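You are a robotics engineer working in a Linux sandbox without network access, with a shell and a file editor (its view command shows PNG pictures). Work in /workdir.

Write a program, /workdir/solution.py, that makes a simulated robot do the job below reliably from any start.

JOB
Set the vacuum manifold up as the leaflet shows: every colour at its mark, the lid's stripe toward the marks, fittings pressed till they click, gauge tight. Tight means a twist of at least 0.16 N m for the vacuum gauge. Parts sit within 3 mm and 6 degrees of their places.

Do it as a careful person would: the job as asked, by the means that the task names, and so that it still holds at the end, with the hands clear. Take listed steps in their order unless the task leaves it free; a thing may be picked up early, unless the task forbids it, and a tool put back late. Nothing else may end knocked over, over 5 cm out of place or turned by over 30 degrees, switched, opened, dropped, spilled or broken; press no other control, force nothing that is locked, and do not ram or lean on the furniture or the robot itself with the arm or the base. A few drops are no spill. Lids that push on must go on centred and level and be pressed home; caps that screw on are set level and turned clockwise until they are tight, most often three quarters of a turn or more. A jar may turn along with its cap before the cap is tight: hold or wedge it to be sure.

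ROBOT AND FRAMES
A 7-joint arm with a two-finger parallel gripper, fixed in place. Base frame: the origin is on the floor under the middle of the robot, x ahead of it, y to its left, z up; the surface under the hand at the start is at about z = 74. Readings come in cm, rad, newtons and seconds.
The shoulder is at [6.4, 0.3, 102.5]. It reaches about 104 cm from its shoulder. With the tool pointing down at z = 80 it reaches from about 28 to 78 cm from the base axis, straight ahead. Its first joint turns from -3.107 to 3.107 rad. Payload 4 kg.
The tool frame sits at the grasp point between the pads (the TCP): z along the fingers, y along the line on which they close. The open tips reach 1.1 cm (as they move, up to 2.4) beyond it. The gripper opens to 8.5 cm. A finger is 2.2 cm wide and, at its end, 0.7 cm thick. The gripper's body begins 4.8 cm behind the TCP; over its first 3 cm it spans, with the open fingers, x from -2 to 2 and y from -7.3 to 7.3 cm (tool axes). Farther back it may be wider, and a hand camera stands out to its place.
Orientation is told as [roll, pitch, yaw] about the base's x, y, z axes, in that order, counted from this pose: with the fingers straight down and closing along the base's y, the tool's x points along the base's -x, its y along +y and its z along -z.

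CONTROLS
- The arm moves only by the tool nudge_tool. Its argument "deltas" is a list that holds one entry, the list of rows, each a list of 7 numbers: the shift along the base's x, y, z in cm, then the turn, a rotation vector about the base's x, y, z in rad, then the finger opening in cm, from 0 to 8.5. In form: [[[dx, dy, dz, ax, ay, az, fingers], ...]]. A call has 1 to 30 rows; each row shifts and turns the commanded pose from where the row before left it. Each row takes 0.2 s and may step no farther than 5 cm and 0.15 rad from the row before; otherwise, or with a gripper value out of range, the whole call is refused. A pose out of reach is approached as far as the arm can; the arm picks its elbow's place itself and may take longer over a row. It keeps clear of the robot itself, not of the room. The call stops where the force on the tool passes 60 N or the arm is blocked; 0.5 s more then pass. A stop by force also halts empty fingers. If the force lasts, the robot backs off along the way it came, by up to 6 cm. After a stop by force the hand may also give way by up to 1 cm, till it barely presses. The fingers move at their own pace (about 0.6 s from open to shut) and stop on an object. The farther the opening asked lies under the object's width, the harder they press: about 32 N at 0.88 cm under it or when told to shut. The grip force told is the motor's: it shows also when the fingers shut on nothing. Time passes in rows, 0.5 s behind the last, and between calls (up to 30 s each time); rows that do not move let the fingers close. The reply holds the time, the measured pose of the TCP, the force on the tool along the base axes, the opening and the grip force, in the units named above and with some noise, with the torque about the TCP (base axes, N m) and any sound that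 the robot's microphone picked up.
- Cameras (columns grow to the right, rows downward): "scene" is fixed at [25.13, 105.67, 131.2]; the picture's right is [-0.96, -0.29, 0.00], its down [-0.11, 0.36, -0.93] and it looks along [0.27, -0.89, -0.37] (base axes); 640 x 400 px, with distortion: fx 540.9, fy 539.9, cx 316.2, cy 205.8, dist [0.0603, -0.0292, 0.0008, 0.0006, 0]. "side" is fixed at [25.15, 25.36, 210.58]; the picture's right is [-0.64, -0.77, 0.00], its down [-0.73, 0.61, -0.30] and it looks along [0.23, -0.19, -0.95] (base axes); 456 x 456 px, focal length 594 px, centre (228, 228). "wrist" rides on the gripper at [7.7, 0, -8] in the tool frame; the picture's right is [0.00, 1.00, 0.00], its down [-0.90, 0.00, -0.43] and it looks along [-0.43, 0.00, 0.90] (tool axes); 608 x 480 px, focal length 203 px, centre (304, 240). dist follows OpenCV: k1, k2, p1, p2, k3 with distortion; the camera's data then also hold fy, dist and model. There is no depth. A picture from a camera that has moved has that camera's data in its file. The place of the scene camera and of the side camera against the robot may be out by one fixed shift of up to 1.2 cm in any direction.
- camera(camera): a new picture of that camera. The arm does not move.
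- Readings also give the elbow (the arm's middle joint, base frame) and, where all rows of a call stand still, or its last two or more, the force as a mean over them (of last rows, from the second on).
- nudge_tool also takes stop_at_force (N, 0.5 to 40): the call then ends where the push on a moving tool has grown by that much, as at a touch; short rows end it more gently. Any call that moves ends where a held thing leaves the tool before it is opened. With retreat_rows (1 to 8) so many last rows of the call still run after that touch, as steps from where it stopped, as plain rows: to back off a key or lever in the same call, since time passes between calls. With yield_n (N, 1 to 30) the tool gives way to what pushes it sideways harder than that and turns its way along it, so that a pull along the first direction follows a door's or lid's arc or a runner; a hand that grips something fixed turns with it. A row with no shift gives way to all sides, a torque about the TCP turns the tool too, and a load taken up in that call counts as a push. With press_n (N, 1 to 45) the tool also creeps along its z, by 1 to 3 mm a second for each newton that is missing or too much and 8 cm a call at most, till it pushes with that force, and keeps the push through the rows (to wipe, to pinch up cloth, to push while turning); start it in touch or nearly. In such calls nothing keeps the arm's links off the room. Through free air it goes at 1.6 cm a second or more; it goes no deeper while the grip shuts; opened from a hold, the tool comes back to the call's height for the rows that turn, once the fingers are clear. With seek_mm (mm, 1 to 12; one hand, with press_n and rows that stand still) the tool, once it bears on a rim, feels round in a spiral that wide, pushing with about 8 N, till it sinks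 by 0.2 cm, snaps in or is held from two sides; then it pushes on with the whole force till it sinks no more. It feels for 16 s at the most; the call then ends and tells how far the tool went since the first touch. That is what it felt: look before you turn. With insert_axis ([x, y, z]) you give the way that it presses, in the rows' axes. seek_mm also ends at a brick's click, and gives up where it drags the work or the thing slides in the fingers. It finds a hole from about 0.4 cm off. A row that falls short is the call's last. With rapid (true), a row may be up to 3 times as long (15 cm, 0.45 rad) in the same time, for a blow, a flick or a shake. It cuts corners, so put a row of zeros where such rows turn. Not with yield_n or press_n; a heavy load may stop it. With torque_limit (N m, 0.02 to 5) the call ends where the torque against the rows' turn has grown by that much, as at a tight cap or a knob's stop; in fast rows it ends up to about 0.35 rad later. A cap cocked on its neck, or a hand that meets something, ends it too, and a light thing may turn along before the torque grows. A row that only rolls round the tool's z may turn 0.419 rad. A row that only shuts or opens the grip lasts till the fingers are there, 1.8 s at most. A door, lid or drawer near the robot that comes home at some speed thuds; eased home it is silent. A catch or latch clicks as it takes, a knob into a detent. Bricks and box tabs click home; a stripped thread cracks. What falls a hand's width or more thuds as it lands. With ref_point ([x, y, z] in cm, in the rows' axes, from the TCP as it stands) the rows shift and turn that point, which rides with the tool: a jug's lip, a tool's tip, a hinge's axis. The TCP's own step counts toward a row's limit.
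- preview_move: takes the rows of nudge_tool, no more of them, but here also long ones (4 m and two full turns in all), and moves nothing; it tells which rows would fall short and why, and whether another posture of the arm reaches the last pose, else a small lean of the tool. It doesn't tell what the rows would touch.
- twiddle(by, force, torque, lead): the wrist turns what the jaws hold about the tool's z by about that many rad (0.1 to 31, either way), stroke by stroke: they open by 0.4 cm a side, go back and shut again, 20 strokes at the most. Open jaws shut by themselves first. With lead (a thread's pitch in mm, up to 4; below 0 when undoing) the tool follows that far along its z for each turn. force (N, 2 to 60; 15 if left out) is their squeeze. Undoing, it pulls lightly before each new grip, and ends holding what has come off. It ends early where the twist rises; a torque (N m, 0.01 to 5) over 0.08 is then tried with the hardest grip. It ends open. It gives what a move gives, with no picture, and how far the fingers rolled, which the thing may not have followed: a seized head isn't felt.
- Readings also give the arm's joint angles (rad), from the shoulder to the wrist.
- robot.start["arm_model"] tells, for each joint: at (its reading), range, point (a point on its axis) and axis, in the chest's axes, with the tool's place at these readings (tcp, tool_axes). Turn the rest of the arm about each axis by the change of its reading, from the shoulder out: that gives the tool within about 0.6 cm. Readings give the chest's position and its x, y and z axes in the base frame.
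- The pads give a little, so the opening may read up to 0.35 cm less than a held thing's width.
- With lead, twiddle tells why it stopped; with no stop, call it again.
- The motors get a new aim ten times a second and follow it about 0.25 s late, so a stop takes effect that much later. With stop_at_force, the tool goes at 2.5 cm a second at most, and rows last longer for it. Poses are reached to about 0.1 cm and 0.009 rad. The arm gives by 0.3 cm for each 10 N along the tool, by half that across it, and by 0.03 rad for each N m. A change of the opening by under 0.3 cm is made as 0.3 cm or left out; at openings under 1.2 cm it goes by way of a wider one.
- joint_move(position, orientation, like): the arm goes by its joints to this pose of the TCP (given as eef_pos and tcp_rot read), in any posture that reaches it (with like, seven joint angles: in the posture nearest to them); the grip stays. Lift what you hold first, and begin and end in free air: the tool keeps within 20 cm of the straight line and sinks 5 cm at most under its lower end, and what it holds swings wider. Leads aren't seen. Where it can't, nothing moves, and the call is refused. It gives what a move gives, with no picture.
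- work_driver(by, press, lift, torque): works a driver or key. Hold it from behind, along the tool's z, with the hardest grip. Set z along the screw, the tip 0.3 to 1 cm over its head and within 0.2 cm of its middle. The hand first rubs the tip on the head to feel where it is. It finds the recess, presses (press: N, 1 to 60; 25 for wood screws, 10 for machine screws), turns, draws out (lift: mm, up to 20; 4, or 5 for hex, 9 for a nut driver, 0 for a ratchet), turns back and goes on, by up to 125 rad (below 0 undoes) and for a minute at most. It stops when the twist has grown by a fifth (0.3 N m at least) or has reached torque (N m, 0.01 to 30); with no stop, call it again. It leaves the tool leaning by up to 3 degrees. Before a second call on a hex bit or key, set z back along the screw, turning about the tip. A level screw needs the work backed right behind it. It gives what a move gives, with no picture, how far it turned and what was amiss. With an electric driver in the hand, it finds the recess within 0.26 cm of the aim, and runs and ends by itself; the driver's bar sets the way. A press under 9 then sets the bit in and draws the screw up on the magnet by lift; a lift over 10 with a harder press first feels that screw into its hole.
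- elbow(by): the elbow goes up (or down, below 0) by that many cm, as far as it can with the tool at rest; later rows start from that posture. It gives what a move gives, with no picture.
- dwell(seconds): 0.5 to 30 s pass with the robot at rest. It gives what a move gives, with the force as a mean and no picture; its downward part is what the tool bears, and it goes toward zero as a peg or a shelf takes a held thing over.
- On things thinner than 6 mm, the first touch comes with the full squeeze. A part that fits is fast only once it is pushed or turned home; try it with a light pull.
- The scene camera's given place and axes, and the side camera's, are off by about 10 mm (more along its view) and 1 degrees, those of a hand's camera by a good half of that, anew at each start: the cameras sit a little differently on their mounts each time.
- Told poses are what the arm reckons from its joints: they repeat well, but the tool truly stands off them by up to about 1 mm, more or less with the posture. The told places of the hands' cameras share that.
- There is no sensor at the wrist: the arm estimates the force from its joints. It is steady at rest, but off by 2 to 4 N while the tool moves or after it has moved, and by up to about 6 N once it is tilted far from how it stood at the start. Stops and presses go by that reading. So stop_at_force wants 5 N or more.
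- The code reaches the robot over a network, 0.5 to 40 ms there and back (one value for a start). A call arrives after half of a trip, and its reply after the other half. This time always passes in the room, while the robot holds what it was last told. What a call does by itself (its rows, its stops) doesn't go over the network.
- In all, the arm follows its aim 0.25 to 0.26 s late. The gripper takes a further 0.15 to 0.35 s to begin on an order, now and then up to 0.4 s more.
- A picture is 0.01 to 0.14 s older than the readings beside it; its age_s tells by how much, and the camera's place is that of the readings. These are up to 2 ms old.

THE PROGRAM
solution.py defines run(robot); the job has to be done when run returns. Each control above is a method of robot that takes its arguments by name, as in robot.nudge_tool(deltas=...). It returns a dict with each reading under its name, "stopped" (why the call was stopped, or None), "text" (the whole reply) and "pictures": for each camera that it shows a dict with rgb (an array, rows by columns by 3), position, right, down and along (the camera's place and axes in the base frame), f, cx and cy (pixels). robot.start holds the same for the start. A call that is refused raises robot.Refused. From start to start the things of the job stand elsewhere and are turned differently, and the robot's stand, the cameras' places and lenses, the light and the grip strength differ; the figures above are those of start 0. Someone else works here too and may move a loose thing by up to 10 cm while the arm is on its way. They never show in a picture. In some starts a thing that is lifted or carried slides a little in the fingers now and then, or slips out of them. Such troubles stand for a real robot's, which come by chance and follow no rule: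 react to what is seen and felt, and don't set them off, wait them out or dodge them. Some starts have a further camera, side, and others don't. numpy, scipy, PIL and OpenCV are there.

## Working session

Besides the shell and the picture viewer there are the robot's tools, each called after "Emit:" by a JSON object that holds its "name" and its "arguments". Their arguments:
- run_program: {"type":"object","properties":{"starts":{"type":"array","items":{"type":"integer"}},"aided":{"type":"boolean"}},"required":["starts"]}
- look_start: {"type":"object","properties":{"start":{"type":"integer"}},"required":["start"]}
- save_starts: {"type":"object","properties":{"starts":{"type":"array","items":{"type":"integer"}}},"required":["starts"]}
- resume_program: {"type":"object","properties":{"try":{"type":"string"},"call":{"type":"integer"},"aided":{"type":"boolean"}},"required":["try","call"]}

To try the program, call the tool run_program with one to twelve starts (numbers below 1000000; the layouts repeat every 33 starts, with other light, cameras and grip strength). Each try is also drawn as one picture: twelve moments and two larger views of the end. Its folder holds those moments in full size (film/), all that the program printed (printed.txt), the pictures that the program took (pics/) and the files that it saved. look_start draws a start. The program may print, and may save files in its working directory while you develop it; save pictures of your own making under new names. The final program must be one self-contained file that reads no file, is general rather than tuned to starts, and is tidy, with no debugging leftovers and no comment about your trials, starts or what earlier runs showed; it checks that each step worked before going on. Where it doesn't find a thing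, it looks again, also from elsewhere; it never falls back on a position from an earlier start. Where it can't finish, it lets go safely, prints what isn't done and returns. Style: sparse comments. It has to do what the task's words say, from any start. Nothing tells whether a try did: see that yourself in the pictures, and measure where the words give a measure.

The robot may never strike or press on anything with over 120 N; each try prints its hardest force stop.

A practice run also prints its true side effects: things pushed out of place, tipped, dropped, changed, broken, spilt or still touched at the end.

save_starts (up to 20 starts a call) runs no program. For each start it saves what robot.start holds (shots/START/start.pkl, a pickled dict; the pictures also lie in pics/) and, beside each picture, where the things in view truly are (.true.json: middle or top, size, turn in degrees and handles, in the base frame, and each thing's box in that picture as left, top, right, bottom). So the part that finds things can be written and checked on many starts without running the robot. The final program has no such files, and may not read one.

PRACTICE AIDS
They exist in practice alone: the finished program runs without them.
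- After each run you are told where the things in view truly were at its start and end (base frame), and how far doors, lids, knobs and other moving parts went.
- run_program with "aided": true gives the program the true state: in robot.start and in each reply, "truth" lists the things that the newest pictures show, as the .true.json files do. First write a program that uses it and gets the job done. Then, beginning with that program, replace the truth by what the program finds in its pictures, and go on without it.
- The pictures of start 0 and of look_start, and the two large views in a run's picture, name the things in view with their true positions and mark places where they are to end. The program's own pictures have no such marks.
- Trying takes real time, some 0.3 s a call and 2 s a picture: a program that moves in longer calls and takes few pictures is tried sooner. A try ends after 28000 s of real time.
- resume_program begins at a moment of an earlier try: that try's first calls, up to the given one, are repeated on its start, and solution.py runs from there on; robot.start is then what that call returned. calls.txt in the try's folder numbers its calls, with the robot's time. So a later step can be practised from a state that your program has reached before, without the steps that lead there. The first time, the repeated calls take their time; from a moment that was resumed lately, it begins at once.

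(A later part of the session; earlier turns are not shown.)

```bash
cd /workdir; cat src/c_vision.py src/e_arm.py
```

```text
# ---------------------------------------------------------------- pictures and model fitting

TABLE_RGB = np.array([0.62, 0.68, 0.66], np.float32)
HUES = {"red": (5, 13), "orange": (24, 11), "brass": (40, 16), "yellow": (51, 15), "green": (128, 24), "blue": (217, 17), "purple": (282, 30)}
MOUNT = Pose((7.7, 0, -8), Rotation.from_matrix([[0, -0.9029, -0.4299], [1, 0, 0], [0, -0.4299, 0.9029]]).as_matrix())


def ramp(x, lo, hi):
    return np.clip((x - lo) / (hi - lo), 0, 1)


class Lens:
    """What is learnt about the wrist camera: where it sits on the tool, how its told place differs from the arm's, and the table's colour."""

    def __init__(self):
        self.mount, self.table, self.gain, self.offsets = MOUNT, None, 1.0, []

    def learn_colour(self, view, raw):
        x, y = np.meshgrid(np.arange(45.0, 85), np.arange(-50.0, 60))
        uv, depth = view.project(np.c_[x.ravel(), y.ravel(), np.full(x.size, TABLE)])
        c = look_up(raw, uv[(depth > 0) & view.open_at(uv)])
        c = c[c.mean(1) > 0.4 * np.percentile(c.mean(1), 90)]
        c = c[c[:, 2] / c[:, 0] > np.median(c[:, 2] / c[:, 0])]
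        chroma = c / c[:, 1:2]
        centre = np.median(chroma, 0)
        for _ in range(5):
            centre = np.median(chroma[np.abs(chroma - centre).max(1) < 0.04], 0)
        self.table = centre.astype(np.float32)

    def balance(self, raw):
        rgb = raw * (TABLE_RGB / TABLE_RGB[1] / self.table)
        c = cv2.resize(rgb, None, fx=0.25, fy=0.25, interpolation=cv2.INTER_AREA).reshape(-1, 3)
        c = c[c[:, 1] > 0.3]
        table = np.abs(c / c[:, 1:2] - TABLE_RGB / TABLE_RGB[1]).max(1) < 0.03
        if table.sum() > 300:
            self.gain = float(TABLE_RGB[1] / np.median(c[table, 1]))
        return rgb * self.gain


def look_up(image, uv):
    grid = np.asarray(uv, np.float32).reshape(-1, 2)
    n = len(grid)
    grid = grid[None] if 0 < n < 30000 else np.concatenate([grid, np.zeros((1024 - n % 1024, 2), np.float32)]).reshape(-1, 1024, 2)
    out = cv2.remap(image, grid, None, cv2.INTER_LINEAR, borderMode=cv2.BORDER_REPLICATE)
    return out.reshape(-1, *image.shape[2:])[:n].reshape(np.shape(uv)[:-1] + image.shape[2:])


class View:
    def __init__(self, picture, opening, lens):
        told = Pose(picture["position"], Rotation.from_matrix(np.c_[picture["right"], picture["down"], picture["along"]]).as_matrix())
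        self.tool, self.lens, self.opening = told * MOUNT.inv(), lens, opening
        self.f, self.centre = picture["f"], np.array([picture["cx"], picture["cy"]]) - 0.5
        self.rgb, self.maps, self.placed = np.asarray(picture["rgb"], np.float32) / 255, {}, (None, None, None)
        self.draw_gripper()
        if lens.table is None:
            lens.learn_colour(self, self.rgb)
        self.rgb = cv2.GaussianBlur(lens.balance(self.rgb), (0, 0), 0.6)

    @property
    def eye(self):
        if self.placed[:2] != (self.tool, self.lens.mount):
            self.placed = self.tool, self.lens.mount, self.tool * self.lens.mount
        return self.placed[2]

    def project(self, points, eye=None):
        eye = eye or self.eye
        q = (np.asarray(points, float) - eye.p) @ eye.R
        return q[..., :2] / np.maximum(q[..., 2:], 0.2) * self.f + self.centre, q[..., 2]

    def rays(self, uv):
        uv = np.asarray(uv, float)
        return np.concatenate([(uv - self.centre) / self.f, np.ones(uv.shape[:-1] + (1,))], -1) @ self.eye.R.T

    def on_plane(self, uv, z):
        ray, o = self.rays(uv), self.eye.p
        return o + ray * (z - o[2]) / np.minimum(ray[..., 2:], -0.02)

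    def draw_gripper(self):
        mask = np.ones(self.rgb.shape[:2], np.uint8)
        for solid in finger_solids(self.opening):
            uv = self.project(self.tool(solid))[0]
            cv2.fillConvexPoly(mask, cv2.convexHull(np.clip(uv, -3000, 3000).astype(np.int32)), 0)
        mask = cv2.erode(mask, np.ones((5, 5), np.uint8))
        mask[:3], mask[-3:], mask[:, :3], mask[:, -3:] = 0, 0, 0, 0
        self.free = mask

    def open_at(self, uv):
        return look_up(self.free, uv) > 0

    def sees(self, points, blockers=()):
        uv, depth = self.project(points)
        ok = (depth > 1) & self.open_at(uv)
        for box in blockers:
            ok &= ~box.hides(points, self.eye.p)
        return ok

    def match(self, kind, uv):
        return look_up(self.share(kind), uv) * np.float32(1 / 255)

    def share(self, kind):
        """How well each pixel matches a kind of surface, from 0 to 255."""
        if kind not in self.maps:
            h, s, v = cv2.split(cv2.cvtColor(self.rgb, cv2.COLOR_RGB2HSV))
            if kind in HUES:
                hue, width = HUES[kind]
                off = np.abs((h - hue + 180) % 360 - 180)
                floor = {"yellow": 0.33, "orange": 0.33, "brass": 0.42, "purple": 0.12}.get(kind, 0.24)
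                m = ramp(off, width + 5, width - 3) * ramp(s, floor, floor + 0.2) * ramp(v, 0.08, 0.16)
            elif kind == "pale":
                warm = ramp((self.rgb[..., 0] - self.rgb[..., 2]) / (v + 0.05), -0.01, 0.05)
                m = np.maximum(warm * ramp(v, 0.46, 0.6), ramp(v, 0.73, 0.79)) * ramp(s, 0.42, 0.3)
            elif kind == "table":
                off = self.rgb / (self.rgb[..., 1:2] + 0.01) - TABLE_RGB / TABLE_RGB[1]
                m = ramp(np.abs(off).max(2), 0.11, 0.06) * ramp(off[..., 0] - off[..., 2], 0.13, 0.08) * ramp(v, 0.3, 0.4) * ramp(v, 0.86, 0.8)
            elif kind == "grey":
                m = ramp(v, 0.24, 0.3) * ramp(v, 0.6, 0.53) * ramp(s, 0.18, 0.12) * (1 - self.share("table") / 255)
            elif kind == "dark":
                m = ramp(v, 0.34, 0.22) * ramp(s * v, 0.14, 0.08)
            else:
                m = np.ones_like(v)
            self.maps[kind] = (m * 255).astype(np.uint8)
        return self.maps[kind]


class Shape:
    """A convex piece of a model: a solid, or a patch on one that shows from the side its normal points to."""

    def __init__(self, points, kind, normal=None, on=None, weight=1.0):
        self.points, self.kind, self.normal, self.on, self.weight = np.array(points, float), kind, normal, on, weight
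        self.centre = self.points.mean(0)


def drum(kind, z0, z1, r0, r1=None, x=0.0, **more):
    return Shape(np.r_[ring(r0, z0, x), ring(r1 or r0, z1, x)], kind, **more)


def outline(model, pose, view, spacing=2.0, blockers=()):
    """Points on the visible edges of a model, with their picture normals and the shape each belongs to."""
    eye = view.eye
    local = pose.inv()(eye.p)
    drawn = []
    for k, shape in enumerate(model):
        if shape.normal is not None and unit(local - shape.centre) @ shape.normal < 0.12:
            continue
        uv, depth = view.project(pose(shape.points), eye)
        if depth.min() < 1:
            continue
        order = cv2.convexHull(uv.astype(np.float32), returnPoints=False).ravel()
        if len(order) < 3:
            continue
        a = uv[order]
        side = np.roll(a, -1, 0) - a
        length = np.linalg.norm(side, axis=1) + 1e-9
        normal = np.c_[side[:, 1], -side[:, 0]] / length[:, None]
        base = shape if shape.on is None else model[shape.on]
        far = np.linalg.norm(base.centre - local) - (shape.on is not None) * 1e-3 * (k + 1)
        drawn.append((far, k, order, a, normal, length, depth[order]))
    out = []
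    for far, k, order, a, normal, length, depth in drawn:
        shape = model[k]
        if shape.weight == 0:
            continue
        ends = np.cumsum(length)
        n = int(np.clip(ends[-1] / spacing, 8, 140))
        s = (np.arange(n) + 0.5) * ends[-1] / n
        i = np.searchsorted(ends, s)
        j = (i + 1) % len(a)
        t = 1 - (ends[i] - s) / length[i]
        uv = a[i] + (a[j] - a[i]) * t[:, None]
        t = (t * depth[i] / (t * depth[i] + (1 - t) * depth[j]))[:, None]
        points = shape.points[order[i]] * (1 - t) + shape.points[order[j]] * t
        keep = np.ones(n, bool)
        for far2, k2, _, a2, normal2, _, _ in drawn:
            if k2 != k and (far2 < far or model[k2].kind == shape.kind):
                if model[k2].on == k or shape.on == k2:
                    continue
                reach = ((uv + 0.5 * normal[i]) @ normal2.T - (a2 * normal2).sum(1)).max(1)
                keep &= reach > (1.0 if far2 < far else 0.0)
        out.append((points[keep], uv[keep], normal[i][keep], np.full(keep.sum(), k)))
    if not out:
        return np.zeros((0, 3)), np.zeros((0, 2)), np.zeros((0, 2)), np.zeros(0, int)
    out = [np.concatenate(column) for column in zip(*out)]
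    keep = view.sees(pose(out[0]), blockers)
    return tuple(column[keep] for column in out)


def find_edges(model, view, uv, normal, owner, reach):
    """For each outline point, the offset along its normal to the best edge, and that edge's strength."""
    steps = np.arange(-reach - 2, reach + 2.01, 0.5)
    line = uv[:, None] + steps[None, :, None] * normal[:, None]
    rgb = look_up(view.rgb, line)
    slope = rgb[:, 2:] - rgb[:, :-2]
    size = np.linalg.norm(slope, axis=2) / (0.25 + (rgb[:, 2:] + rgb[:, :-2]).mean(2) / 2)
    size = size[:, 3:-3]
    rise = (rgb[:, 8:] - rgb[:, :-8]).mean(2)
    match = np.ones_like(size)
    kinds = np.array([shape.kind for shape in model])[owner]
    for kind in set(kinds):
        rows = kinds == kind
        if kind in ("darker", "lighter"):
            match[rows] = rise[rows] * (1 if kind == "darker" else -1) > 0
        elif kind != "any":
            share = view.match(kind, line[rows])
            inner, outer = share[:, :-8], share[:, 8:]
            match[rows] = inner * (1 - outer * (1.0 if kind in HUES else 0.6))
            if kind == "dark":
                match[rows] *= rise[rows] > 0
            elif kind == "pale":
                match[rows] = 0.35 + 0.65 * match[rows]
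    steps = steps[4:-4]
    peak = np.zeros(size.shape, bool)
    peak[:, 1:-1] = (size[:, 1:-1] >= size[:, :-2]) & (size[:, 1:-1] > size[:, 2:])
    strength = np.tanh(size / 0.12) * match * peak
    best = np.argmax((strength + 0.1 * size * (strength > 0.2)) * np.exp(-0.5 * (steps / reach) ** 2), 1).clip(1, len(steps) - 2)
    rows = np.arange(len(uv))
    a, b, c = size[rows, best - 1], size[rows, best], size[rows, best + 1]
    return steps[best] + 0.5 * np.clip(0.5 * (a - c) / np.minimum(a - 2 * b + c, -1e-6), -1, 1), strength[rows, best]


class Fit:
    """A model's pose, the share of its outline that lies on picture edges, and how much outline was seen."""

    def __init__(self, pose, score, count, x=np.zeros(7)):
        self.pose, self.score, self.edges, self.count, self.x = pose, score, score, count, x


def fit(model, place, sigma, views, reaches=(4, 3, 2, 1.5), blockers=(), spacing=2.0, play=1e-3):
    """Fits the parameters x of place(x) -> Pose, each held near 0 by its sigma, to the edges in the views.
    Each picture may be shifted by about `play` pixels, as the cameras' places are not exact."""
    n, sigma = len(sigma), np.r_[sigma, np.full(2 * len(views), play)]
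    x = np.zeros(len(sigma))
    weights = np.array([shape.weight for shape in model])
    for reach in reaches:
        pose = place(x[:n])
        shifted = [place(x[:n] + d * 1e-4) for d in np.eye(n)]
        J, offset, strength, weight = [], [], [], []
        for k, view in enumerate(views):
            points, uv, normal, owner = outline(model, pose, view, spacing, blockers)
            if not len(uv):
                continue
            own = slice(n + 2 * k, n + 2 * k + 2)
            o, s = find_edges(model, view, uv + x[own], normal, owner, reach)
            base = view.project(pose(points))[0]
            rows = np.zeros((len(uv), len(x)))
            rows[:, :n], rows[:, own] = np.stack([((view.project(q(points))[0] - base) * normal).sum(1) * 1e4 for q in shifted], 1), normal
            J.append(rows), offset.append(o), strength.append(s), weight.append(weights[owner])
        if not J:
            return Fit(pose, 0.0, 0)
        J, offset, strength, weight = (np.concatenate(c) for c in (J, offset, strength, weight))
        step = np.zeros(len(x))
        for scale in (reach, reach / 2, reach / 3):
            w = weight * strength / (1 + ((offset - J @ step) / scale) ** 2) ** 2 * 0.5
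            H = J.T @ (J * w[:, None]) + np.diag(sigma ** -2)
            step = np.linalg.solve(H, J.T @ (w * offset) - x / sigma ** 2)
        x = x + step
    near = np.exp(-0.5 * ((offset - J @ step) / 0.8) ** 2)
    return Fit(place(x[:n]), float((weight * strength * near).sum() / weight.sum()), len(offset), x)


def fit_flat(model, pose, views, shift=1.0, rise=0.01, spin=0.1, **more):
    return fit(model, pose.moved, [shift, shift, rise, 1e-4, 1e-4, spin], views, **more)


def fit_free(model, pose, views, pivot, shift=0.6, tilt=0.3, spin=0.3, **more):
    """Fits all six freedoms, in the model's own axes and about its point `pivot`."""
    before, after = pose * Pose(pivot), Pose(-np.asarray(pivot, float))
    return fit(model, lambda x: before * Pose(x[:3], turn(x[3:])) * after, [shift] * 3 + [tilt, tilt, spin], views, **more)



# ---------------------------------------------------------------- the arm

SHOULDER = np.array([6.0, 0.0, 102.49])
UPPER, FORE, HAND = 42.08, 31.44, 30.95
Q_HIGH = np.array([3.054, 2.199, 3.054, 2.53, 3.054, 2.042, 3.054])
Q_LOW = np.array([-3.054, -2.199, -3.054, 0.035, -3.054, -2.042, -3.054])
OPEN, REACH = 8.5, 88.0


def axis_turns(angles, i, j):
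    M = np.tile(np.eye(3), (len(angles), 1, 1))
    M[:, i, i], M[:, j, j], M[:, j, i], M[:, i, j] = np.cos(angles), np.cos(angles), np.sin(angles), -np.sin(angles)
    return M


def wrist(pose):
    return pose.p - HAND * pose.R[:, 2] - SHOULDER


def postures(pose, swivel=np.linspace(-0.9, 0.9, 19)):
    """Joint angles that reach a tool pose, for each elbow swivel and both wrist branches."""
    d = np.linalg.norm(wrist(pose))
    if not 25 < d < UPPER + FORE - 0.6:
        return np.zeros((0, 7)), np.zeros(0)
    u = wrist(pose) / d
    along = (UPPER ** 2 - FORE ** 2 + d * d) / (2 * d)
    up = unit(Z - u[2] * u)
    elbow = along * u + np.sqrt(UPPER ** 2 - along ** 2) * (np.outer(np.cos(swivel), up) + np.outer(np.sin(swivel), np.cross(u, up)))
    q1, q2 = np.arctan2(elbow[:, 1], elbow[:, 0]), np.arccos(elbow[:, 2] / UPPER)
    A = axis_turns(q1, 0, 1) @ axis_turns(q2, 2, 0)
    fore = np.einsum("nji,nj->ni", A, (d * u - elbow) / FORE)
    q3, q4 = np.arctan2(-fore[:, 1], fore[:, 0]), np.arccos(np.clip(fore[:, 2], -1, 1))
    M = (A @ axis_turns(-q3, 0, 1) @ axis_turns(q4, 2, 0)).transpose(0, 2, 1) @ (pose.R * [-1, -1, 1])
    q5, q6, q7 = -np.arctan2(M[:, 1, 2], M[:, 0, 2]), np.arccos(np.clip(M[:, 2, 2], -1, 1)), -np.arctan2(M[:, 2, 1], -M[:, 2, 0])
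    return np.r_[np.c_[q1, q2, q3, q4, q5, q6, q7], np.c_[q1, q2, q3, q4, wrap(q5 + PI), -q6, wrap(q7 + PI)]], np.r_[swivel, swivel]


def room(q):
    return np.minimum(q - Q_LOW, Q_HIGH - q).min(-1)


def forward(q):
    """The tool's pose and the Jacobian at these joint angles."""
    R, p, axes, points = np.eye(3), SHOULDER, [], []
    for axis, length, angle in zip((Z, Y, -Z, Y, -Z, Y, -Z), (0, 0, UPPER, 0, FORE, 0, HAND), q):
        axes.append(R @ axis), points.append(p)
        R = R @ turn(axis * angle)
        p = p + length * R[:, 2]
    return Pose(p, R * [-1, -1, 1]), np.r_[np.cross(axes, p - np.array(points)).T / 30, np.transpose(axes)]


def sample(poses, step=2.5, swing=0.13):
    out = []
    for a, b in zip(poses, poses[1:]):
        twist = a.twist_to(b)
        n = int(max(np.linalg.norm(twist[:3]) / step, np.linalg.norm(twist[3:]) / swing)) + 1
        out += [a.moved(twist * (k + 1) / n) for k in range(n)]
    return out


def track(q, poses):
    """The joint angles that the arm ends with after following the poses, or None if it cannot follow them."""
    least = min(0.06, room(q) - 0.02)
    for goal in sample([forward(q)[0], *poses]) + [poses[-1]]:
        pose, J = forward(q)
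        step = J.T @ np.linalg.solve(J @ J.T + 1e-6 * np.eye(6), pose.twist_to(goal) / (30, 30, 30, 1, 1, 1))
        q = q + step
        if room(q) < least or q[3] < 0.2 or np.abs(step).max() > 0.45:
            return None
    return q


def aimed(spin=0.0, lean=0.0, toward=0.0):
    """Fingers down with the camera toward the heading `spin`, then leant so that they point toward the heading `toward`."""
    return turn(level(toward - PI / 2) * lean) @ turn(Z * (spin + PI)) @ DOWN


class Arm:
    """The robot's moves. `pose` is the measured pose of the tool and `aim` the commanded one."""

    def __init__(self, robot):
        self.robot, self.grip, self.clicked = robot, OPEN, False
        self.read(robot.start)

    def read(self, reply, aim=None):
        self.reply, self.stopped = reply, reply["stopped"]
        self.pose = Pose(reply["eef_pos"], Rotation.from_euler("xyz", reply["tcp_rot"]).as_matrix() @ DOWN)
        self.q, self.opening, self.force = np.array(reply["joint angles"]), reply["opening"], np.array(reply["force"])
        for sound in re.findall("snap|click|pop", str(reply.get("heard"))):
            self.clicked = sound != "pop"
        log("  HEARD", reply["heard"]) if "heard" in reply else 0  #DBG
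        self.aim = self.pose if aim is None or self.stopped else aim
        return not self.stopped

    def send(self, poses, **options):
        for i in range(0, len(poses), 30):
            part = poses[i:i + 30]
            rows = [[*map(float, a.twist_to(b)), self.grip] for a, b in zip([self.aim] + part, part)]
            if not self.read(self.robot.nudge_tool(deltas=[rows], **options), None if "press_n" in options else part[-1]):
                return False
        return True

    def move(self, *poses, step=4.0, swing=0.14, grip=None, **options):
        if grip is not None:
            self.grip = float(np.clip(grip, 0, OPEN))
        rows = []
        for before, a, b in zip((self.aim, self.aim) + poses, (self.aim,) + poses, poses):
            corner = (a.p - before.p) @ (b.p - a.p) < 0.9 * np.linalg.norm(a.p - before.p) * np.linalg.norm(b.p - a.p)
            rows += rows[-1:] * int(corner) + sample([a, b], step, swing)
        return self.send(rows, **options)

    def stay(self, rows=1, grip=None, **options):
        if grip is not None:
            self.grip = float(np.clip(grip, 0, OPEN))
        return self.send([self.aim] * rows, **options)

    def exact(self, goal):
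        """The pose to command so that the measured one becomes the goal."""
        return goal.moved(self.pose.twist_to(self.aim))

    def jump(self, pose, q):
        angles = Rotation.from_matrix(pose.R @ DOWN).as_euler("xyz")
        try:
            return self.read(self.robot.joint_move(position=pose.p.tolist(), orientation=angles.tolist(), like=q.tolist()), pose)
        except self.robot.Refused:
            return False


def reachable(pose):
    q = postures(pose, np.array([-0.5, 0, 0.5]))[0]
    return len(q) > 0 and room(q).max() > 0.12


def drawn_in(pose):
    """The pose, shifted toward the base as far as it takes to be well in reach."""
    x, y, z = wrist(pose)
    return pose + np.array([x, y, 0]) * min(0, np.sqrt(max(71.5 ** 2 - z * z, 0)) / np.hypot(x, y) - 1)


def routes(start, goal, gap):
    """Ways from one pose to another along which gap(pose) stays safe, the shortest first."""
    tight = [(end.p, gap(end) - 0.1) for end in (start, goal)]

    def safe(pose):
        return gap(pose) > min([1.2] + [least + 0.25 * max(0, np.linalg.norm((pose.p - p)[:2]) - 1) for p, least in tight])

    w = rotvec(goal.R @ start.R.T)
    turns = [[start.R, goal.R]]
    if np.linalg.norm(w) > 0.5:
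        spin = 2 * np.arctan2(w[2] * np.tan(np.linalg.norm(w) / 2), np.linalg.norm(w))
        lean = rotvec(turn(-Z * spin) @ goal.R @ start.R.T)
        for whole in (spin, spin - 2 * PI * np.sign(spin)):
            turns.append([turn(Z * whole * t) @ turn(lean * t) @ start.R for t in np.linspace(0, 1, 7)])
        upright = [align(end.R[:, 2], -Z) @ end.R for end in (start, goal)]
        spin = rotvec(upright[1] @ upright[0].T)[2]
        for whole in (spin, spin - 2 * PI * np.sign(spin)):
            turns.append([start.R] + [turn(Z * whole * t) @ upright[0] for t in np.linspace(0, 1, 4)] + [goal.R])
    for rotations in turns:
        ways = []
        for rise in (None, 0, 3, 6, 10, 15):
            ends = [start.p, goal.p] if rise is None else [np.r_[e.p[:2], max(start.p[2], goal.p[2]) + rise] for e in (start, goal)]
            way = [Pose(ends[0] + (ends[1] - ends[0]) * k / (len(rotations) - 1), R) for k, R in enumerate(rotations)]
            ways.append([drawn_in(pose) for pose in way if min(np.abs(end.twist_to(pose)).max() for end in (start, goal)) > 1e-6] + [goal])
        yield (way for way in ways if all(map(safe, sample([start, *way], 2.0))))


def plans(q, start, goal, gap, then=()):
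    """Clear ways that the arm can follow, each with the joint angles at its end and after the poses `then`."""
    ends = []
    for ways in routes(start, goal, gap):
        for way in islice(ways, 1):
            end = track(q, way)
            if end is not None and then:
                end = track(end, list(then))
            if end is not None and all(np.abs(end - other).max() > 0.5 for other in ends):
                ends.append(end)
                yield way, end
```

```bash
cd /workdir; cat src/f_find.py
```

```text
# ---------------------------------------------------------------- finding things

def blobs(view, kind, least=6):
    """Picture centres and areas of the patches of one kind of surface."""
    mask = ((view.share(kind) > 127) & (view.free > 0)).astype(np.uint8)
    _, _, stats, centres = cv2.connectedComponentsWithStats(mask)
    keep = np.nonzero(stats[1:, 4] >= least)[0] + 1
    return centres[keep], stats[keep, 4]


def find_tank(views):
    guesses = []
    for view in views:
        spots = {c: view.on_plane(blobs(view, c)[0], TABLE + MARK_Z) for c in COLOURS}
        x = dict(zip(ORDER, PLACES))
        for a, b in combinations(COLOURS, 2):
            for p in spots[a]:
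                for q in spots[b][np.abs(np.linalg.norm(spots[b] - p, axis=1) / (x[b] - x[a]) - 1) < 0.12]:
                    pose = flat((p + q) / 2, heading(q - p)) * Pose((-(x[a] + x[b]) / 2, -MARK_Y, -MARK_Z))
                    miss = [np.linalg.norm(spots[c] - pose((x[c], MARK_Y, MARK_Z)), axis=1).min(initial=1.0) for c in COLOURS]
                    guesses.append((sum(miss), pose, view))
    fits = [fit_flat(MARKS, pose, [view], reaches=(5, 3, 2)) for _, pose, view in sorted(guesses, key=lambda g: g[0])[:6]]
    best = max(fits, key=lambda f: f.score * min(f.count, 100), default=None)
    return best.pose if best and best.score > 0.35 else None


def calibrate(lens, tank, views):
    """Refines the camera's place on the tool, and the tank's pose, from views of the marks."""
    for _ in range(3):
        seen = []
        for view in views:
            own = fit_flat(MARKS, tank, [view], rise=0.5, spin=0.05, reaches=(12, 8, 5, 3, 2))
            points, uv, normal, owner = outline(MARKS, own.pose, view)
            if own.score > 0.4 and len(uv) > 40:
                offset, strength = find_edges(MARKS, view, uv, normal, owner, 2.5)
                k = strength > 0.5
                seen.append((view, points[k], (uv + normal * offset[:, None])[k], normal[k], np.c_[PLACES[owner[k]], np.full((k.sum(), 2), (MARK_Y, MARK_Z))]))

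        def solve(x):
            return MOUNT * Pose(x[:3], turn(x[3:6])), tank.moved(np.r_[x[6:9], 0, 0, x[9]])

        def misses(x):
            mount, pose = solve(x)
            out = [x[:3] / 0.6, x[3:6] / 0.01, x[10:] / 0.05, [(pose.p[2] - TABLE) / 0.02]]
            for view, points, uv, normal, middle in seen:
                points = middle + (points - middle) * (1 + x[10], 1 + x[11], 1)
                out.append(((view.project(pose(points), view.tool * mount)[0] - uv) * normal).sum(1))
            return np.concatenate(out)

        result = least_squares(misses, np.zeros(12), loss="soft_l1", f_scale=0.5)
        lens.mount, tank = solve(result.x)
        for view in views:
            view.draw_gripper()
    log('calibrated', len(seen), 'mad %.2f' % np.median(np.abs(result.fun)), tank.p, lens.mount.p)  #DBG
    return tank


def consensus(views, kind, points, blur=0.0, least=1, blockers=()):
    """How well the views that see each point agree on a kind of surface there; nan where too few see it."""
    total, count = np.zeros(points.shape[:-1]), np.zeros(points.shape[:-1])
    for view in views:
        image = view.share(kind)
        if blur:
            image = cv2.GaussianBlur(image, (0, 0), blur * view.f / max(view.eye.p[2] - TABLE - 2, 8))
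        seen = view.sees(points, blockers)
        total += look_up(image, view.project(points)[0]) * seen / 255
        count += seen
    return np.where(count >= least, total / np.maximum(count, 1), np.nan)


class Ground:
    """The table top as the views show it: how far it extends, and where it is bare."""

    def __init__(self, views):
        cells = lattice(np.arange(20.0, 112), np.arange(-90.0, 85), [TABLE])[:, :, 0]
        bare = (np.nan_to_num(consensus(views, "table", cells)) > 0.55).astype(np.uint8)
        _, labels, stats, _ = cv2.connectedComponentsWithStats(cv2.morphologyEx(bare, cv2.MORPH_OPEN, np.ones((3, 3), np.uint8)))
        self.bare = cells[(labels > 0) & (stats[labels, 4] > 0.1 * stats[1:, 4].max())]
        self.edges = ConvexHull(self.bare[:, :2]).equations

    def margin(self, points):
        return -(points[..., :2] @ self.edges[:, :2].T + self.edges[:, 2]).max(-1)


def sweep(thing, views, area, ground, blockers=()):
    """The best few places for a large flat thing within an area (x0, x1, y0, y1)."""
    cells = lattice(np.arange(area[0] - 14, area[1] + 14, 0.5), np.arange(area[2] - 14, area[3] + 14, 0.5), [TABLE])[:, :, 0]
    on_table = ground.margin(cells) > -1.5
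    maps = {(kind, z): np.where(on_table, np.nan_to_num(consensus(views, kind, cells + z * Z, blockers=blockers), nan=0.25), kind == "table").astype(np.float32)
            for kind, z in {probe[:2] for probe in thing.probes}}
    best = []
    for yaw in deg(np.arange(-thing.facing, thing.facing, 5)):
        score = 0
        for kind, z, weight, points in thing.probes:
            offsets = np.round(points @ turn(Z * yaw)[:2, :2].T * 2).astype(int)
            r = np.abs(offsets).max()
            kernel = np.zeros((2 * r + 1, 2 * r + 1), np.float32)
            np.add.at(kernel, tuple((offsets + r).T), weight / len(points))
            score = score + cv2.filter2D(maps[kind, z], -1, kernel, borderType=cv2.BORDER_CONSTANT)
        score = np.where(on_table, score, -9)
        at = np.unravel_index(score.argmax(), score.shape)
        best.append((score[at], flat(cells[at] + thing.floor * Z, yaw)))
    return [pose for _, pose in sorted(best, key=lambda b: -b[0])[:6]]


def unexplained(view, kind, solids, ground):
    """The view's patches of one kind, without the room beyond the table and without the given solids."""
    rows, columns = view.free.shape
    pixels = lattice(np.arange(1.5, rows, 4), np.arange(1.5, columns, 4))[..., ::-1]
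    mask = cv2.resize(((ground.margin(view.on_plane(pixels, TABLE)) > 0) | (kind in HUES)).astype(np.uint8), (columns, rows))
    for solid in solids:
        uv, depth = view.project(solid.pose(corners(-solid.half - 0.25, solid.half + 0.25)))
        if depth.max() > 1:
            cv2.fillConvexPoly(mask, cv2.convexHull(np.clip(uv, -3e4, 3e4).astype(np.int32)), 0)
    rest = copy(view)
    rest.free = view.free * mask
    rest.maps = {kind: view.share(kind) * rest.free}
    return rest


def seeds(views, kind, area, ground, taken, blockers, blur, count):
    """Points in space where the views agree on a patch of one kind of surface."""
    step, height = (0.6, 9.5 if kind in HUES else 6.5) if area[3] - area[2] > 45 else (0.45, 21)
    points = lattice(np.arange(area[0], area[1], step), np.arange(area[2], area[3], step), TABLE + np.arange(0.6, height, step)).reshape(-1, 3)
    points = points[(ground.margin(points) > -1.5) & (np.hypot(points[:, 0], points[:, 1]) < REACH)]
    points = points[np.nan_to_num(consensus(views, kind, points, blur, 2)) > 0.12]
    for solid in taken:
        points = points[solid.distance(points) > 0.15]
    score = np.nan_to_num(consensus(views, kind, points, blur, 2, blockers))
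    if kind not in HUES:
        score -= np.nan_to_num(consensus(views, kind, points, 3 * blur, 2, blockers)) * 0.7
    score *= 1 - 1 / np.maximum(sum(view.sees(points, blockers) for view in views), 1)
    out = []
    while len(out) < count and score.max(initial=0) > 0.08:
        out.append(points[score.argmax()])
        score[np.linalg.norm((points - out[-1]) * (1, 1, 0.5), axis=1) < 1.2 + blur] = 0
    return out


def best_views(views, point, blockers=(), count=3):
    """The nearest views that see a point."""
    views = sorted((v for v in views if v.sees(point[None], blockers)[0]), key=lambda v: np.linalg.norm(v.eye.p - point))
    return views[:count]


def in_the_way(blockers, views, point, radius):
    around = point + np.r_[corners([-radius] * 3, [radius] * 3) * 0.7, np.eye(3) * radius, -np.eye(3) * radius, [(0, 0, 0)]]
    return [box for box in blockers if any(box.hides(around, view.eye.p).any() for view in views) or box.distance(point) < radius]


def refine(thing, pose, views, blockers=(), reaches=(4, 3, 2, 1.5)):
    if isinstance(thing, (PartsTray, LidTray, Tank)):
        return fit_flat(thing.model, pose, views, reaches=reaches, blockers=blockers)

    def fitted(start, steps, **more):
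        return fit_free(thing.model, start, views, thing.pivot, spin=thing.spin, reaches=steps, blockers=blockers, **more)

    result = fitted(pose, reaches)
    if len(reaches) < 3:
        return result
    loose = dict(shift=1e-3, play=1.5) if thing.keys else {}
    if thing.keys:
        result = fitted(result.pose, (3, 2, 1.5), **loose)
    if between(result.pose.R[:, 2], Z) < 0.06:
        plumb = Pose(result.pose(thing.pivot), align(result.pose.R[:, 2], Z) @ result.pose.R) * Pose(-np.array(thing.pivot))
        floors = [z for z in (TABLE, TABLE + TRAY_TOP) if abs(plumb.p[2] - z) < 0.35 and not thing.keys]
        if floors:
            plumb = fit_flat(thing.model, plumb + (floors[0] - plumb.p[2]) * Z, views, rise=0.02, reaches=reaches[-3:], blockers=blockers)
        else:
            plumb = fitted(plumb, reaches[-3:], tilt=1e-4, **loose)
        result = plumb if plumb.score > 0.87 * result.score else result
    if thing.keys:
        result.like = likeness(thing, result.pose.p[None], result.pose.R[None, :, 2], views, blockers, 0.05)[0]  #DBG
        result.score = np.sqrt(result.edges * ramp(likeness(thing, result.pose.p[None], result.pose.R[None, :, 2], views, blockers, 0.05)[0], 0.6, 0.95))
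    return result


def along_row(thing, result, views, blockers=()):
    """A fit of the lid or rack, or a better one a few holes farther along."""
    others = [refine(thing, result.pose * Pose((3.3 * k, 0, 0)), views, blockers, (5, 3, 2, 1.5)) for k in (-2, -1, 1, 2) if result.score < 1.4 * thing.least]
    return max([result] + others, key=merit)


def merit(result):
    return result.score * min(1, result.count / 50) if result.pose.p[2] > TABLE - 1 else 0


def likeness(thing, origins, axes, views, blockers, doubt=1.0):
    """For many poses of a round thing, how well its colours are seen on it and are absent beside it."""
    total, weight = np.zeros(len(origins)), 1e-6
    for view in views:
        ray = view.eye.p - origins - thing.pivot[2] * axes
        side = np.cross(axes, ray)
        angle = np.round(np.arctan2(np.linalg.norm(side, axis=1), (axes * ray).sum(1)) / SIGHT_ANGLES[1]).astype(int)
        side /= np.linalg.norm(side, axis=1, keepdims=True) + 1e-9
        frames = np.stack([np.cross(side, axes), side, axes], 1)
        for kind, wanted, local, weights in thing.samples:
            points = origins[:, None] + local @ frames
            seen = view.sees(points, blockers) * weights[angle]
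            share = view.match(kind, view.project(points)[0])
            unseen = doubt * (weights[angle] - seen + 0.15 * weights.max(0)).sum(1)
            total = total + (seen * np.where(wanted, share, 1 - share)).sum(1) + 0.62 * unseen
            weight = weight + seen.sum(1) + unseen
    return total / weight


def guess_at(thing, seed, key, views, blockers):
    """Likely poses of a round thing that has its point `key` near the seed, with their likeness."""
    axes = np.array([level(yaw) * np.cos(deg(pitch)) + Z * np.sin(deg(pitch)) for pitch in thing.pitches
                     for yaw in np.arange(0, 2 * PI, PI / 12 if abs(pitch) < 90 else 7)])
    middles = np.tile(seed, (len(axes), 1))
    rng = np.random.default_rng(0)
    for spread, keep, brood in ((1.0, 16, 12), (0.7, 10, 30), (0.35, 6, 30)):
        middles, axes = np.repeat(middles, brood, 0), np.repeat(axes, brood, 0)
        shake = rng.normal(size=(2, len(axes), 3)) * spread * (np.arange(len(axes)) % brood > 0)[:, None]
        middles, axes = middles + 0.3 * shake[0], axes + 0.12 * shake[1]
        axes /= np.linalg.norm(axes, axis=1, keepdims=True)
        origins = middles - key[2] * axes
        score = likeness(thing, origins, axes, views, blockers) - (np.minimum(origins[:, 2], middles[:, 2] - thing.radius / 2) < TABLE - 0.2)
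        chosen = []
        while len(chosen) < keep:
            chosen.append((score.max(), score.argmax()))
            score = np.where(axes @ axes[chosen[-1][1]] > np.cos(0.3), score - 1, score)
        middles, axes = middles[[k for _, k in chosen]], axes[[k for _, k in chosen]]
    guesses = [(s, Pose(m - key[2] * a, align(Z, a + 1e-6 * X))) for (s, _), m, a in zip(chosen, middles, axes)]
    standing = [(s, pose) for s, pose in guesses[3:] if pose.R[2, 2] > 0.95 and s > guesses[0][0] - 0.06]
    return [(s, pose) for s, pose in guesses[:3] if s > guesses[0][0] - 0.04] + standing[:1]


def fit_at(thing, seed, key, views, blockers, poses=None):
    """The best fit of a small thing that has its point `key` near the seed."""
    views = best_views(views, seed + 0.4 * Z, blockers, 4)
    if len(views) < 2:
        return Fit(Pose(), 0, 0)
    blockers = in_the_way(blockers, views, seed, thing.length * 0.7)
    poses = poses or [pose for _, pose in guess_at(thing, seed, key, views, blockers)]
    rolls = [Pose(R=turn(Z * a)) for a in np.arange(0, 6.2, PI / 3 if thing.spin > 0.1 else 7)]
    rough = [refine(thing, pose * roll, views[:3], blockers, (5, 3)) for pose in poses for roll in rolls]
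    return max((refine(thing, f.pose, views[:3], blockers, (4, 3, 2, 1.5)) for f in sorted(rough, key=merit)[-2:]), key=merit)


def band_vote(tube, pose, views):
    """How clearly the best side views show a standing tube's colour at this pose."""
    votes = [0.0]
    for view in views:
        ray = unit(pose.inv()(view.eye.p) - tube.pivot)
        points = pose([0.75 * level(heading(ray) + a) + z * Z for a in (-0.7, 0, 0.7) for z in (5.5, 6.2, 6.9)])
        if ray[2] < 0.97 and view.sees(points).all():
            votes.append(float(view.match(tube.colour, view.project(points)[0]).mean()))
    return np.mean(sorted(votes)[-max(2, len(votes) // 2):])


class Target:
    """Poses to set a thing at, the height to come in at, and how far short of them it may be let go."""

    def __init__(self, poses, above=4.0, spare=0.0):
        self.poses, self.above, self.spare = poses, above, spare


class Seat:
    """A place on a parent thing: the point where a thing's origin ends, and how deep it sinks to get there."""

    def __init__(self, parent, point, depth, yaws=deg(np.arange(0, 360, 15)), spare=0.0):
        self.parent, self.point, self.depth, self.yaws, self.spare = parent, point, depth, yaws, spare

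    @property
    def ready(self):
        return self.parent.done or not self.parent.seat

    @property
    def pose(self):
        return flat(self.parent.pose(self.point), self.parent.pose.yaw)

    def target(self):
        return Target([self.pose * flat((0, 0, 0), yaw) for yaw in self.yaws], self.depth + 1.6, self.spare)

    def holds(self, thing, pose):
        if not self.ready:
            return False
        off = pose(thing.pivot) - self.pose(thing.pivot)
        turned = len(self.yaws) < 3 and np.abs(wrap(pose.yaw - self.pose.yaw - np.array(self.yaws))).min() > 0.06
        return pose.R[2, 2] > 0.93 and np.hypot(*off[:2]) < 0.5 and -0.9 < off[2] < 0.45 and not turned


class Scene:
    """All the things of the job and where they were last seen."""

    def __init__(self):
        self.tank, self.leaflet, self.parts_tray, self.lid_tray = Tank("tank"), Leaflet("leaflet"), PartsTray("parts tray"), LidTray("lid tray")
        self.gauge, self.rack, self.lid, self.plug = Gauge("gauge"), Rack("rack"), Lid("lid"), Plug("plug")
        self.tubes, self.stopcocks, self.columns = ([kind(c) for c in COLOURS] for kind in (Tube, Stopcock, Column))
        self.things = [self.tank, self.leaflet, self.parts_tray, self.lid, self.rack, self.lid_tray, self.gauge, *self.tubes, *self.columns, *self.stopcocks, self.plug]
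        self.ground = None
        x = dict(zip(ORDER, PLACES))
        self.gauge.seat = Seat(self.tank, GAUGE_PORT - 0.5 * Z, 0.5)
        self.rack.seat = Seat(self.tank, (0, 0, TANK_FLOOR), RIM_Z - TANK_FLOOR, (0, PI))
        self.lid.seat = Seat(self.tank, (0, 0, RIM_Z - LIP), LIP, (0,))
        for tube in self.tubes:
            tube.seat = Seat(self.rack, (x[tube.colour], 0, 0.35), RACK_TOP - 0.35, spare=1.6)
        for fitting in self.stopcocks + [self.plug]:
            fitting.seat = Seat(self.lid, (x[fitting.colour], 0, PORT_TOP - LUER), LUER)
        for column, stopcock in zip(self.columns, self.stopcocks):
            column.seat = Seat(stopcock, (0, 0, stopcock.length - LUER), LUER)
        self.steps = [[self.gauge], [self.rack], self.tubes, [self.lid], self.stopcocks + [self.plug], self.columns]

    @property
    def lying(self):
        return [t for t in self.things if t.keys and t.pose and not t.upright]

    def solids(self, *without):
        return [solid for t in self.things if (t.pose or t.last) and t not in without for solid in t.solids(t.pose or t.last)]

    def blockers(self, *without):
        return [solid for t in self.things if t.pose and t not in without for solid in t.opaque(t.pose)]

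    def obstacles(self, *without):
        return Obstacles(self.solids(*without))

    def place(self, thing, pose):
        """Gives a thing a new pose; what is mounted on it goes along."""
        for other in self.things:
            if other.rides_on(thing) and other is not thing:
                other.pose = pose * (thing.pose.inv() * other.pose)
        thing.pose = pose

    def refit(self, thing, views, reaches=(4, 3, 2, 1.5)):
        blockers = in_the_way(self.blockers(thing), views, thing.centre, thing.length * 0.7) if thing.keys else self.blockers(thing)
        return refine(thing, thing.pose, views, blockers, reaches)

    def credible(self, thing, result, without=(), keen=0.0):
        """Whether a fit is good, and for a small thing: whether it rests on something without sinking into it."""
        good = merit(result) > thing.least - max(keen, 0.12 * bool(thing.keys and thing.seat.holds(thing, result.pose)))
        if not good or not thing.keys:
            return good
        others = self.obstacles(thing, *without)
        axis = result.pose(np.outer(np.linspace(0, 1, 11), Z) * thing.length)
        return others.gap(axis[6:10]) > 0.3 and others.gap(axis, 4) < thing.radius + 0.8

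    def search(self, things, views, area, keen=0.0):
        """Looks for things within an area (x0, x1, y0, y1). Sets the poses of those it finds, and gives the others."""
        missing = list(things)

        def take(thing, result):
            if thing in missing and self.credible(thing, result, missing, keen):
                thing.pose, thing.merit = result.pose, merit(result)
                missing.remove(thing)

        for thing in [t for t in things if not t.keys]:
            covers = [s for t in (self.lid, self.rack) if t.pose and t not in missing and thing is self.lid_tray for s in t.opaque(t.pose)]
            poses = sweep(thing, views, area, self.ground, covers)
            fits = [refine(thing, pose, best_views(views, pose.p, count=4), covers, (8, 6, 4, 3, 2)) for pose in poses] if thing.model else [Fit(poses[0], 1, 100)]
            best = max(fits, key=merit)
            take(thing, along_row(thing, best, best_views(views, best.pose.p, count=4)) if thing in (self.lid, self.rack) else best)
        votes = [(band_vote(tube, slot, views), tube, slot) for tube in missing if tube in self.tubes for slot in self.slots(tube)]
        for vote, tube, slot in sorted(votes, key=lambda v: -v[0]):
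            take(tube, Fit(slot, vote, 100))
        for kind, key_of in self.keyed(missing):
            wanted = [t for t in key_of if t in missing]
            taken, blockers = self.solids(*missing), self.blockers(*missing)
            if not wanted:
                continue
            alike = [Box(self.tank.pose, (-9.3, MARK_Y - 0.7, MARK_Z - 0.1), (9.3, MARK_Y + 0.7, MARK_Z))] + (blockers if kind not in HUES else [
                s for t in self.things if t.pose and t not in missing and (t.colour == kind or t is self.leaflet) for s in t.solids(t.pose)])
            rest = [unexplained(view, kind, alike, self.ground) for view in views]
            spots = seeds(rest, kind, area, self.ground, taken, blockers, 0.5 * min(t.radius for t in wanted), 2 + len(wanted))
            fits = [[fit_at(t, seed, key_of[t], views, blockers) for seed in spots] +
                    [fit_at(t, pose(t.pivot), t.pivot, views, blockers, [pose]) for pose in self.expected(t)
                     if likeness(t, pose.p[None], pose.R[None, :, 2], best_views(views, pose(t.pivot), blockers), blockers, 0.05)[0] > 0.63] for t in wanted]
            print("FITS", kind, [[(np.round(f.pose(t.pivot)).astype(int).tolist(), "%.2f %.2f %.2f" % (f.edges, f.like, merit(f))) for f in row if merit(f) > 0.3] for t, row in zip(wanted, fits)]) if "VERBOSE" in globals() else 0  #DBG
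            choices = [[(t, f) for f in row if self.credible(t, f, missing, keen)] + [None] for t, row in zip(wanted, fits)]
            sets = [[c for c in choice if c] for choice in product(*choices)]
            apart = [s for s in sets if all(np.linalg.norm(f.pose(key_of[t]) - g.pose(key_of[u])) > 1.2 for (t, f), (u, g) in combinations(s, 2))]
            for thing, result in max(apart, key=lambda s: sum(merit(f) - 0.25 + 0.08 * t.stays(f.pose) for t, f in s)):
                take(thing, result)
        return missing

    def slots(self, thing):
        """The poses in which a small thing can stand in the holes of its tray."""
        tray = self.lid_tray if thing in (self.plug, self.gauge) else self.parts_tray
        return [tray.pose * Pose(point) for point in thing.slots if tray.pose]

    def expected(self, thing):
        return self.slots(thing) + [pose for pose in (thing.pose or thing.last, thing.seat.ready and thing.seat.pose) if pose]

    def keyed(self, things):
        """The small things in groups that share a kind of surface to look for."""
        groups = {}
        for thing in things:
            for kind, key in thing.keys:
                groups.setdefault((kind, thing is self.gauge), {})[thing] = key
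        return [(kind, group) for (kind, _), group in groups.items()]
```

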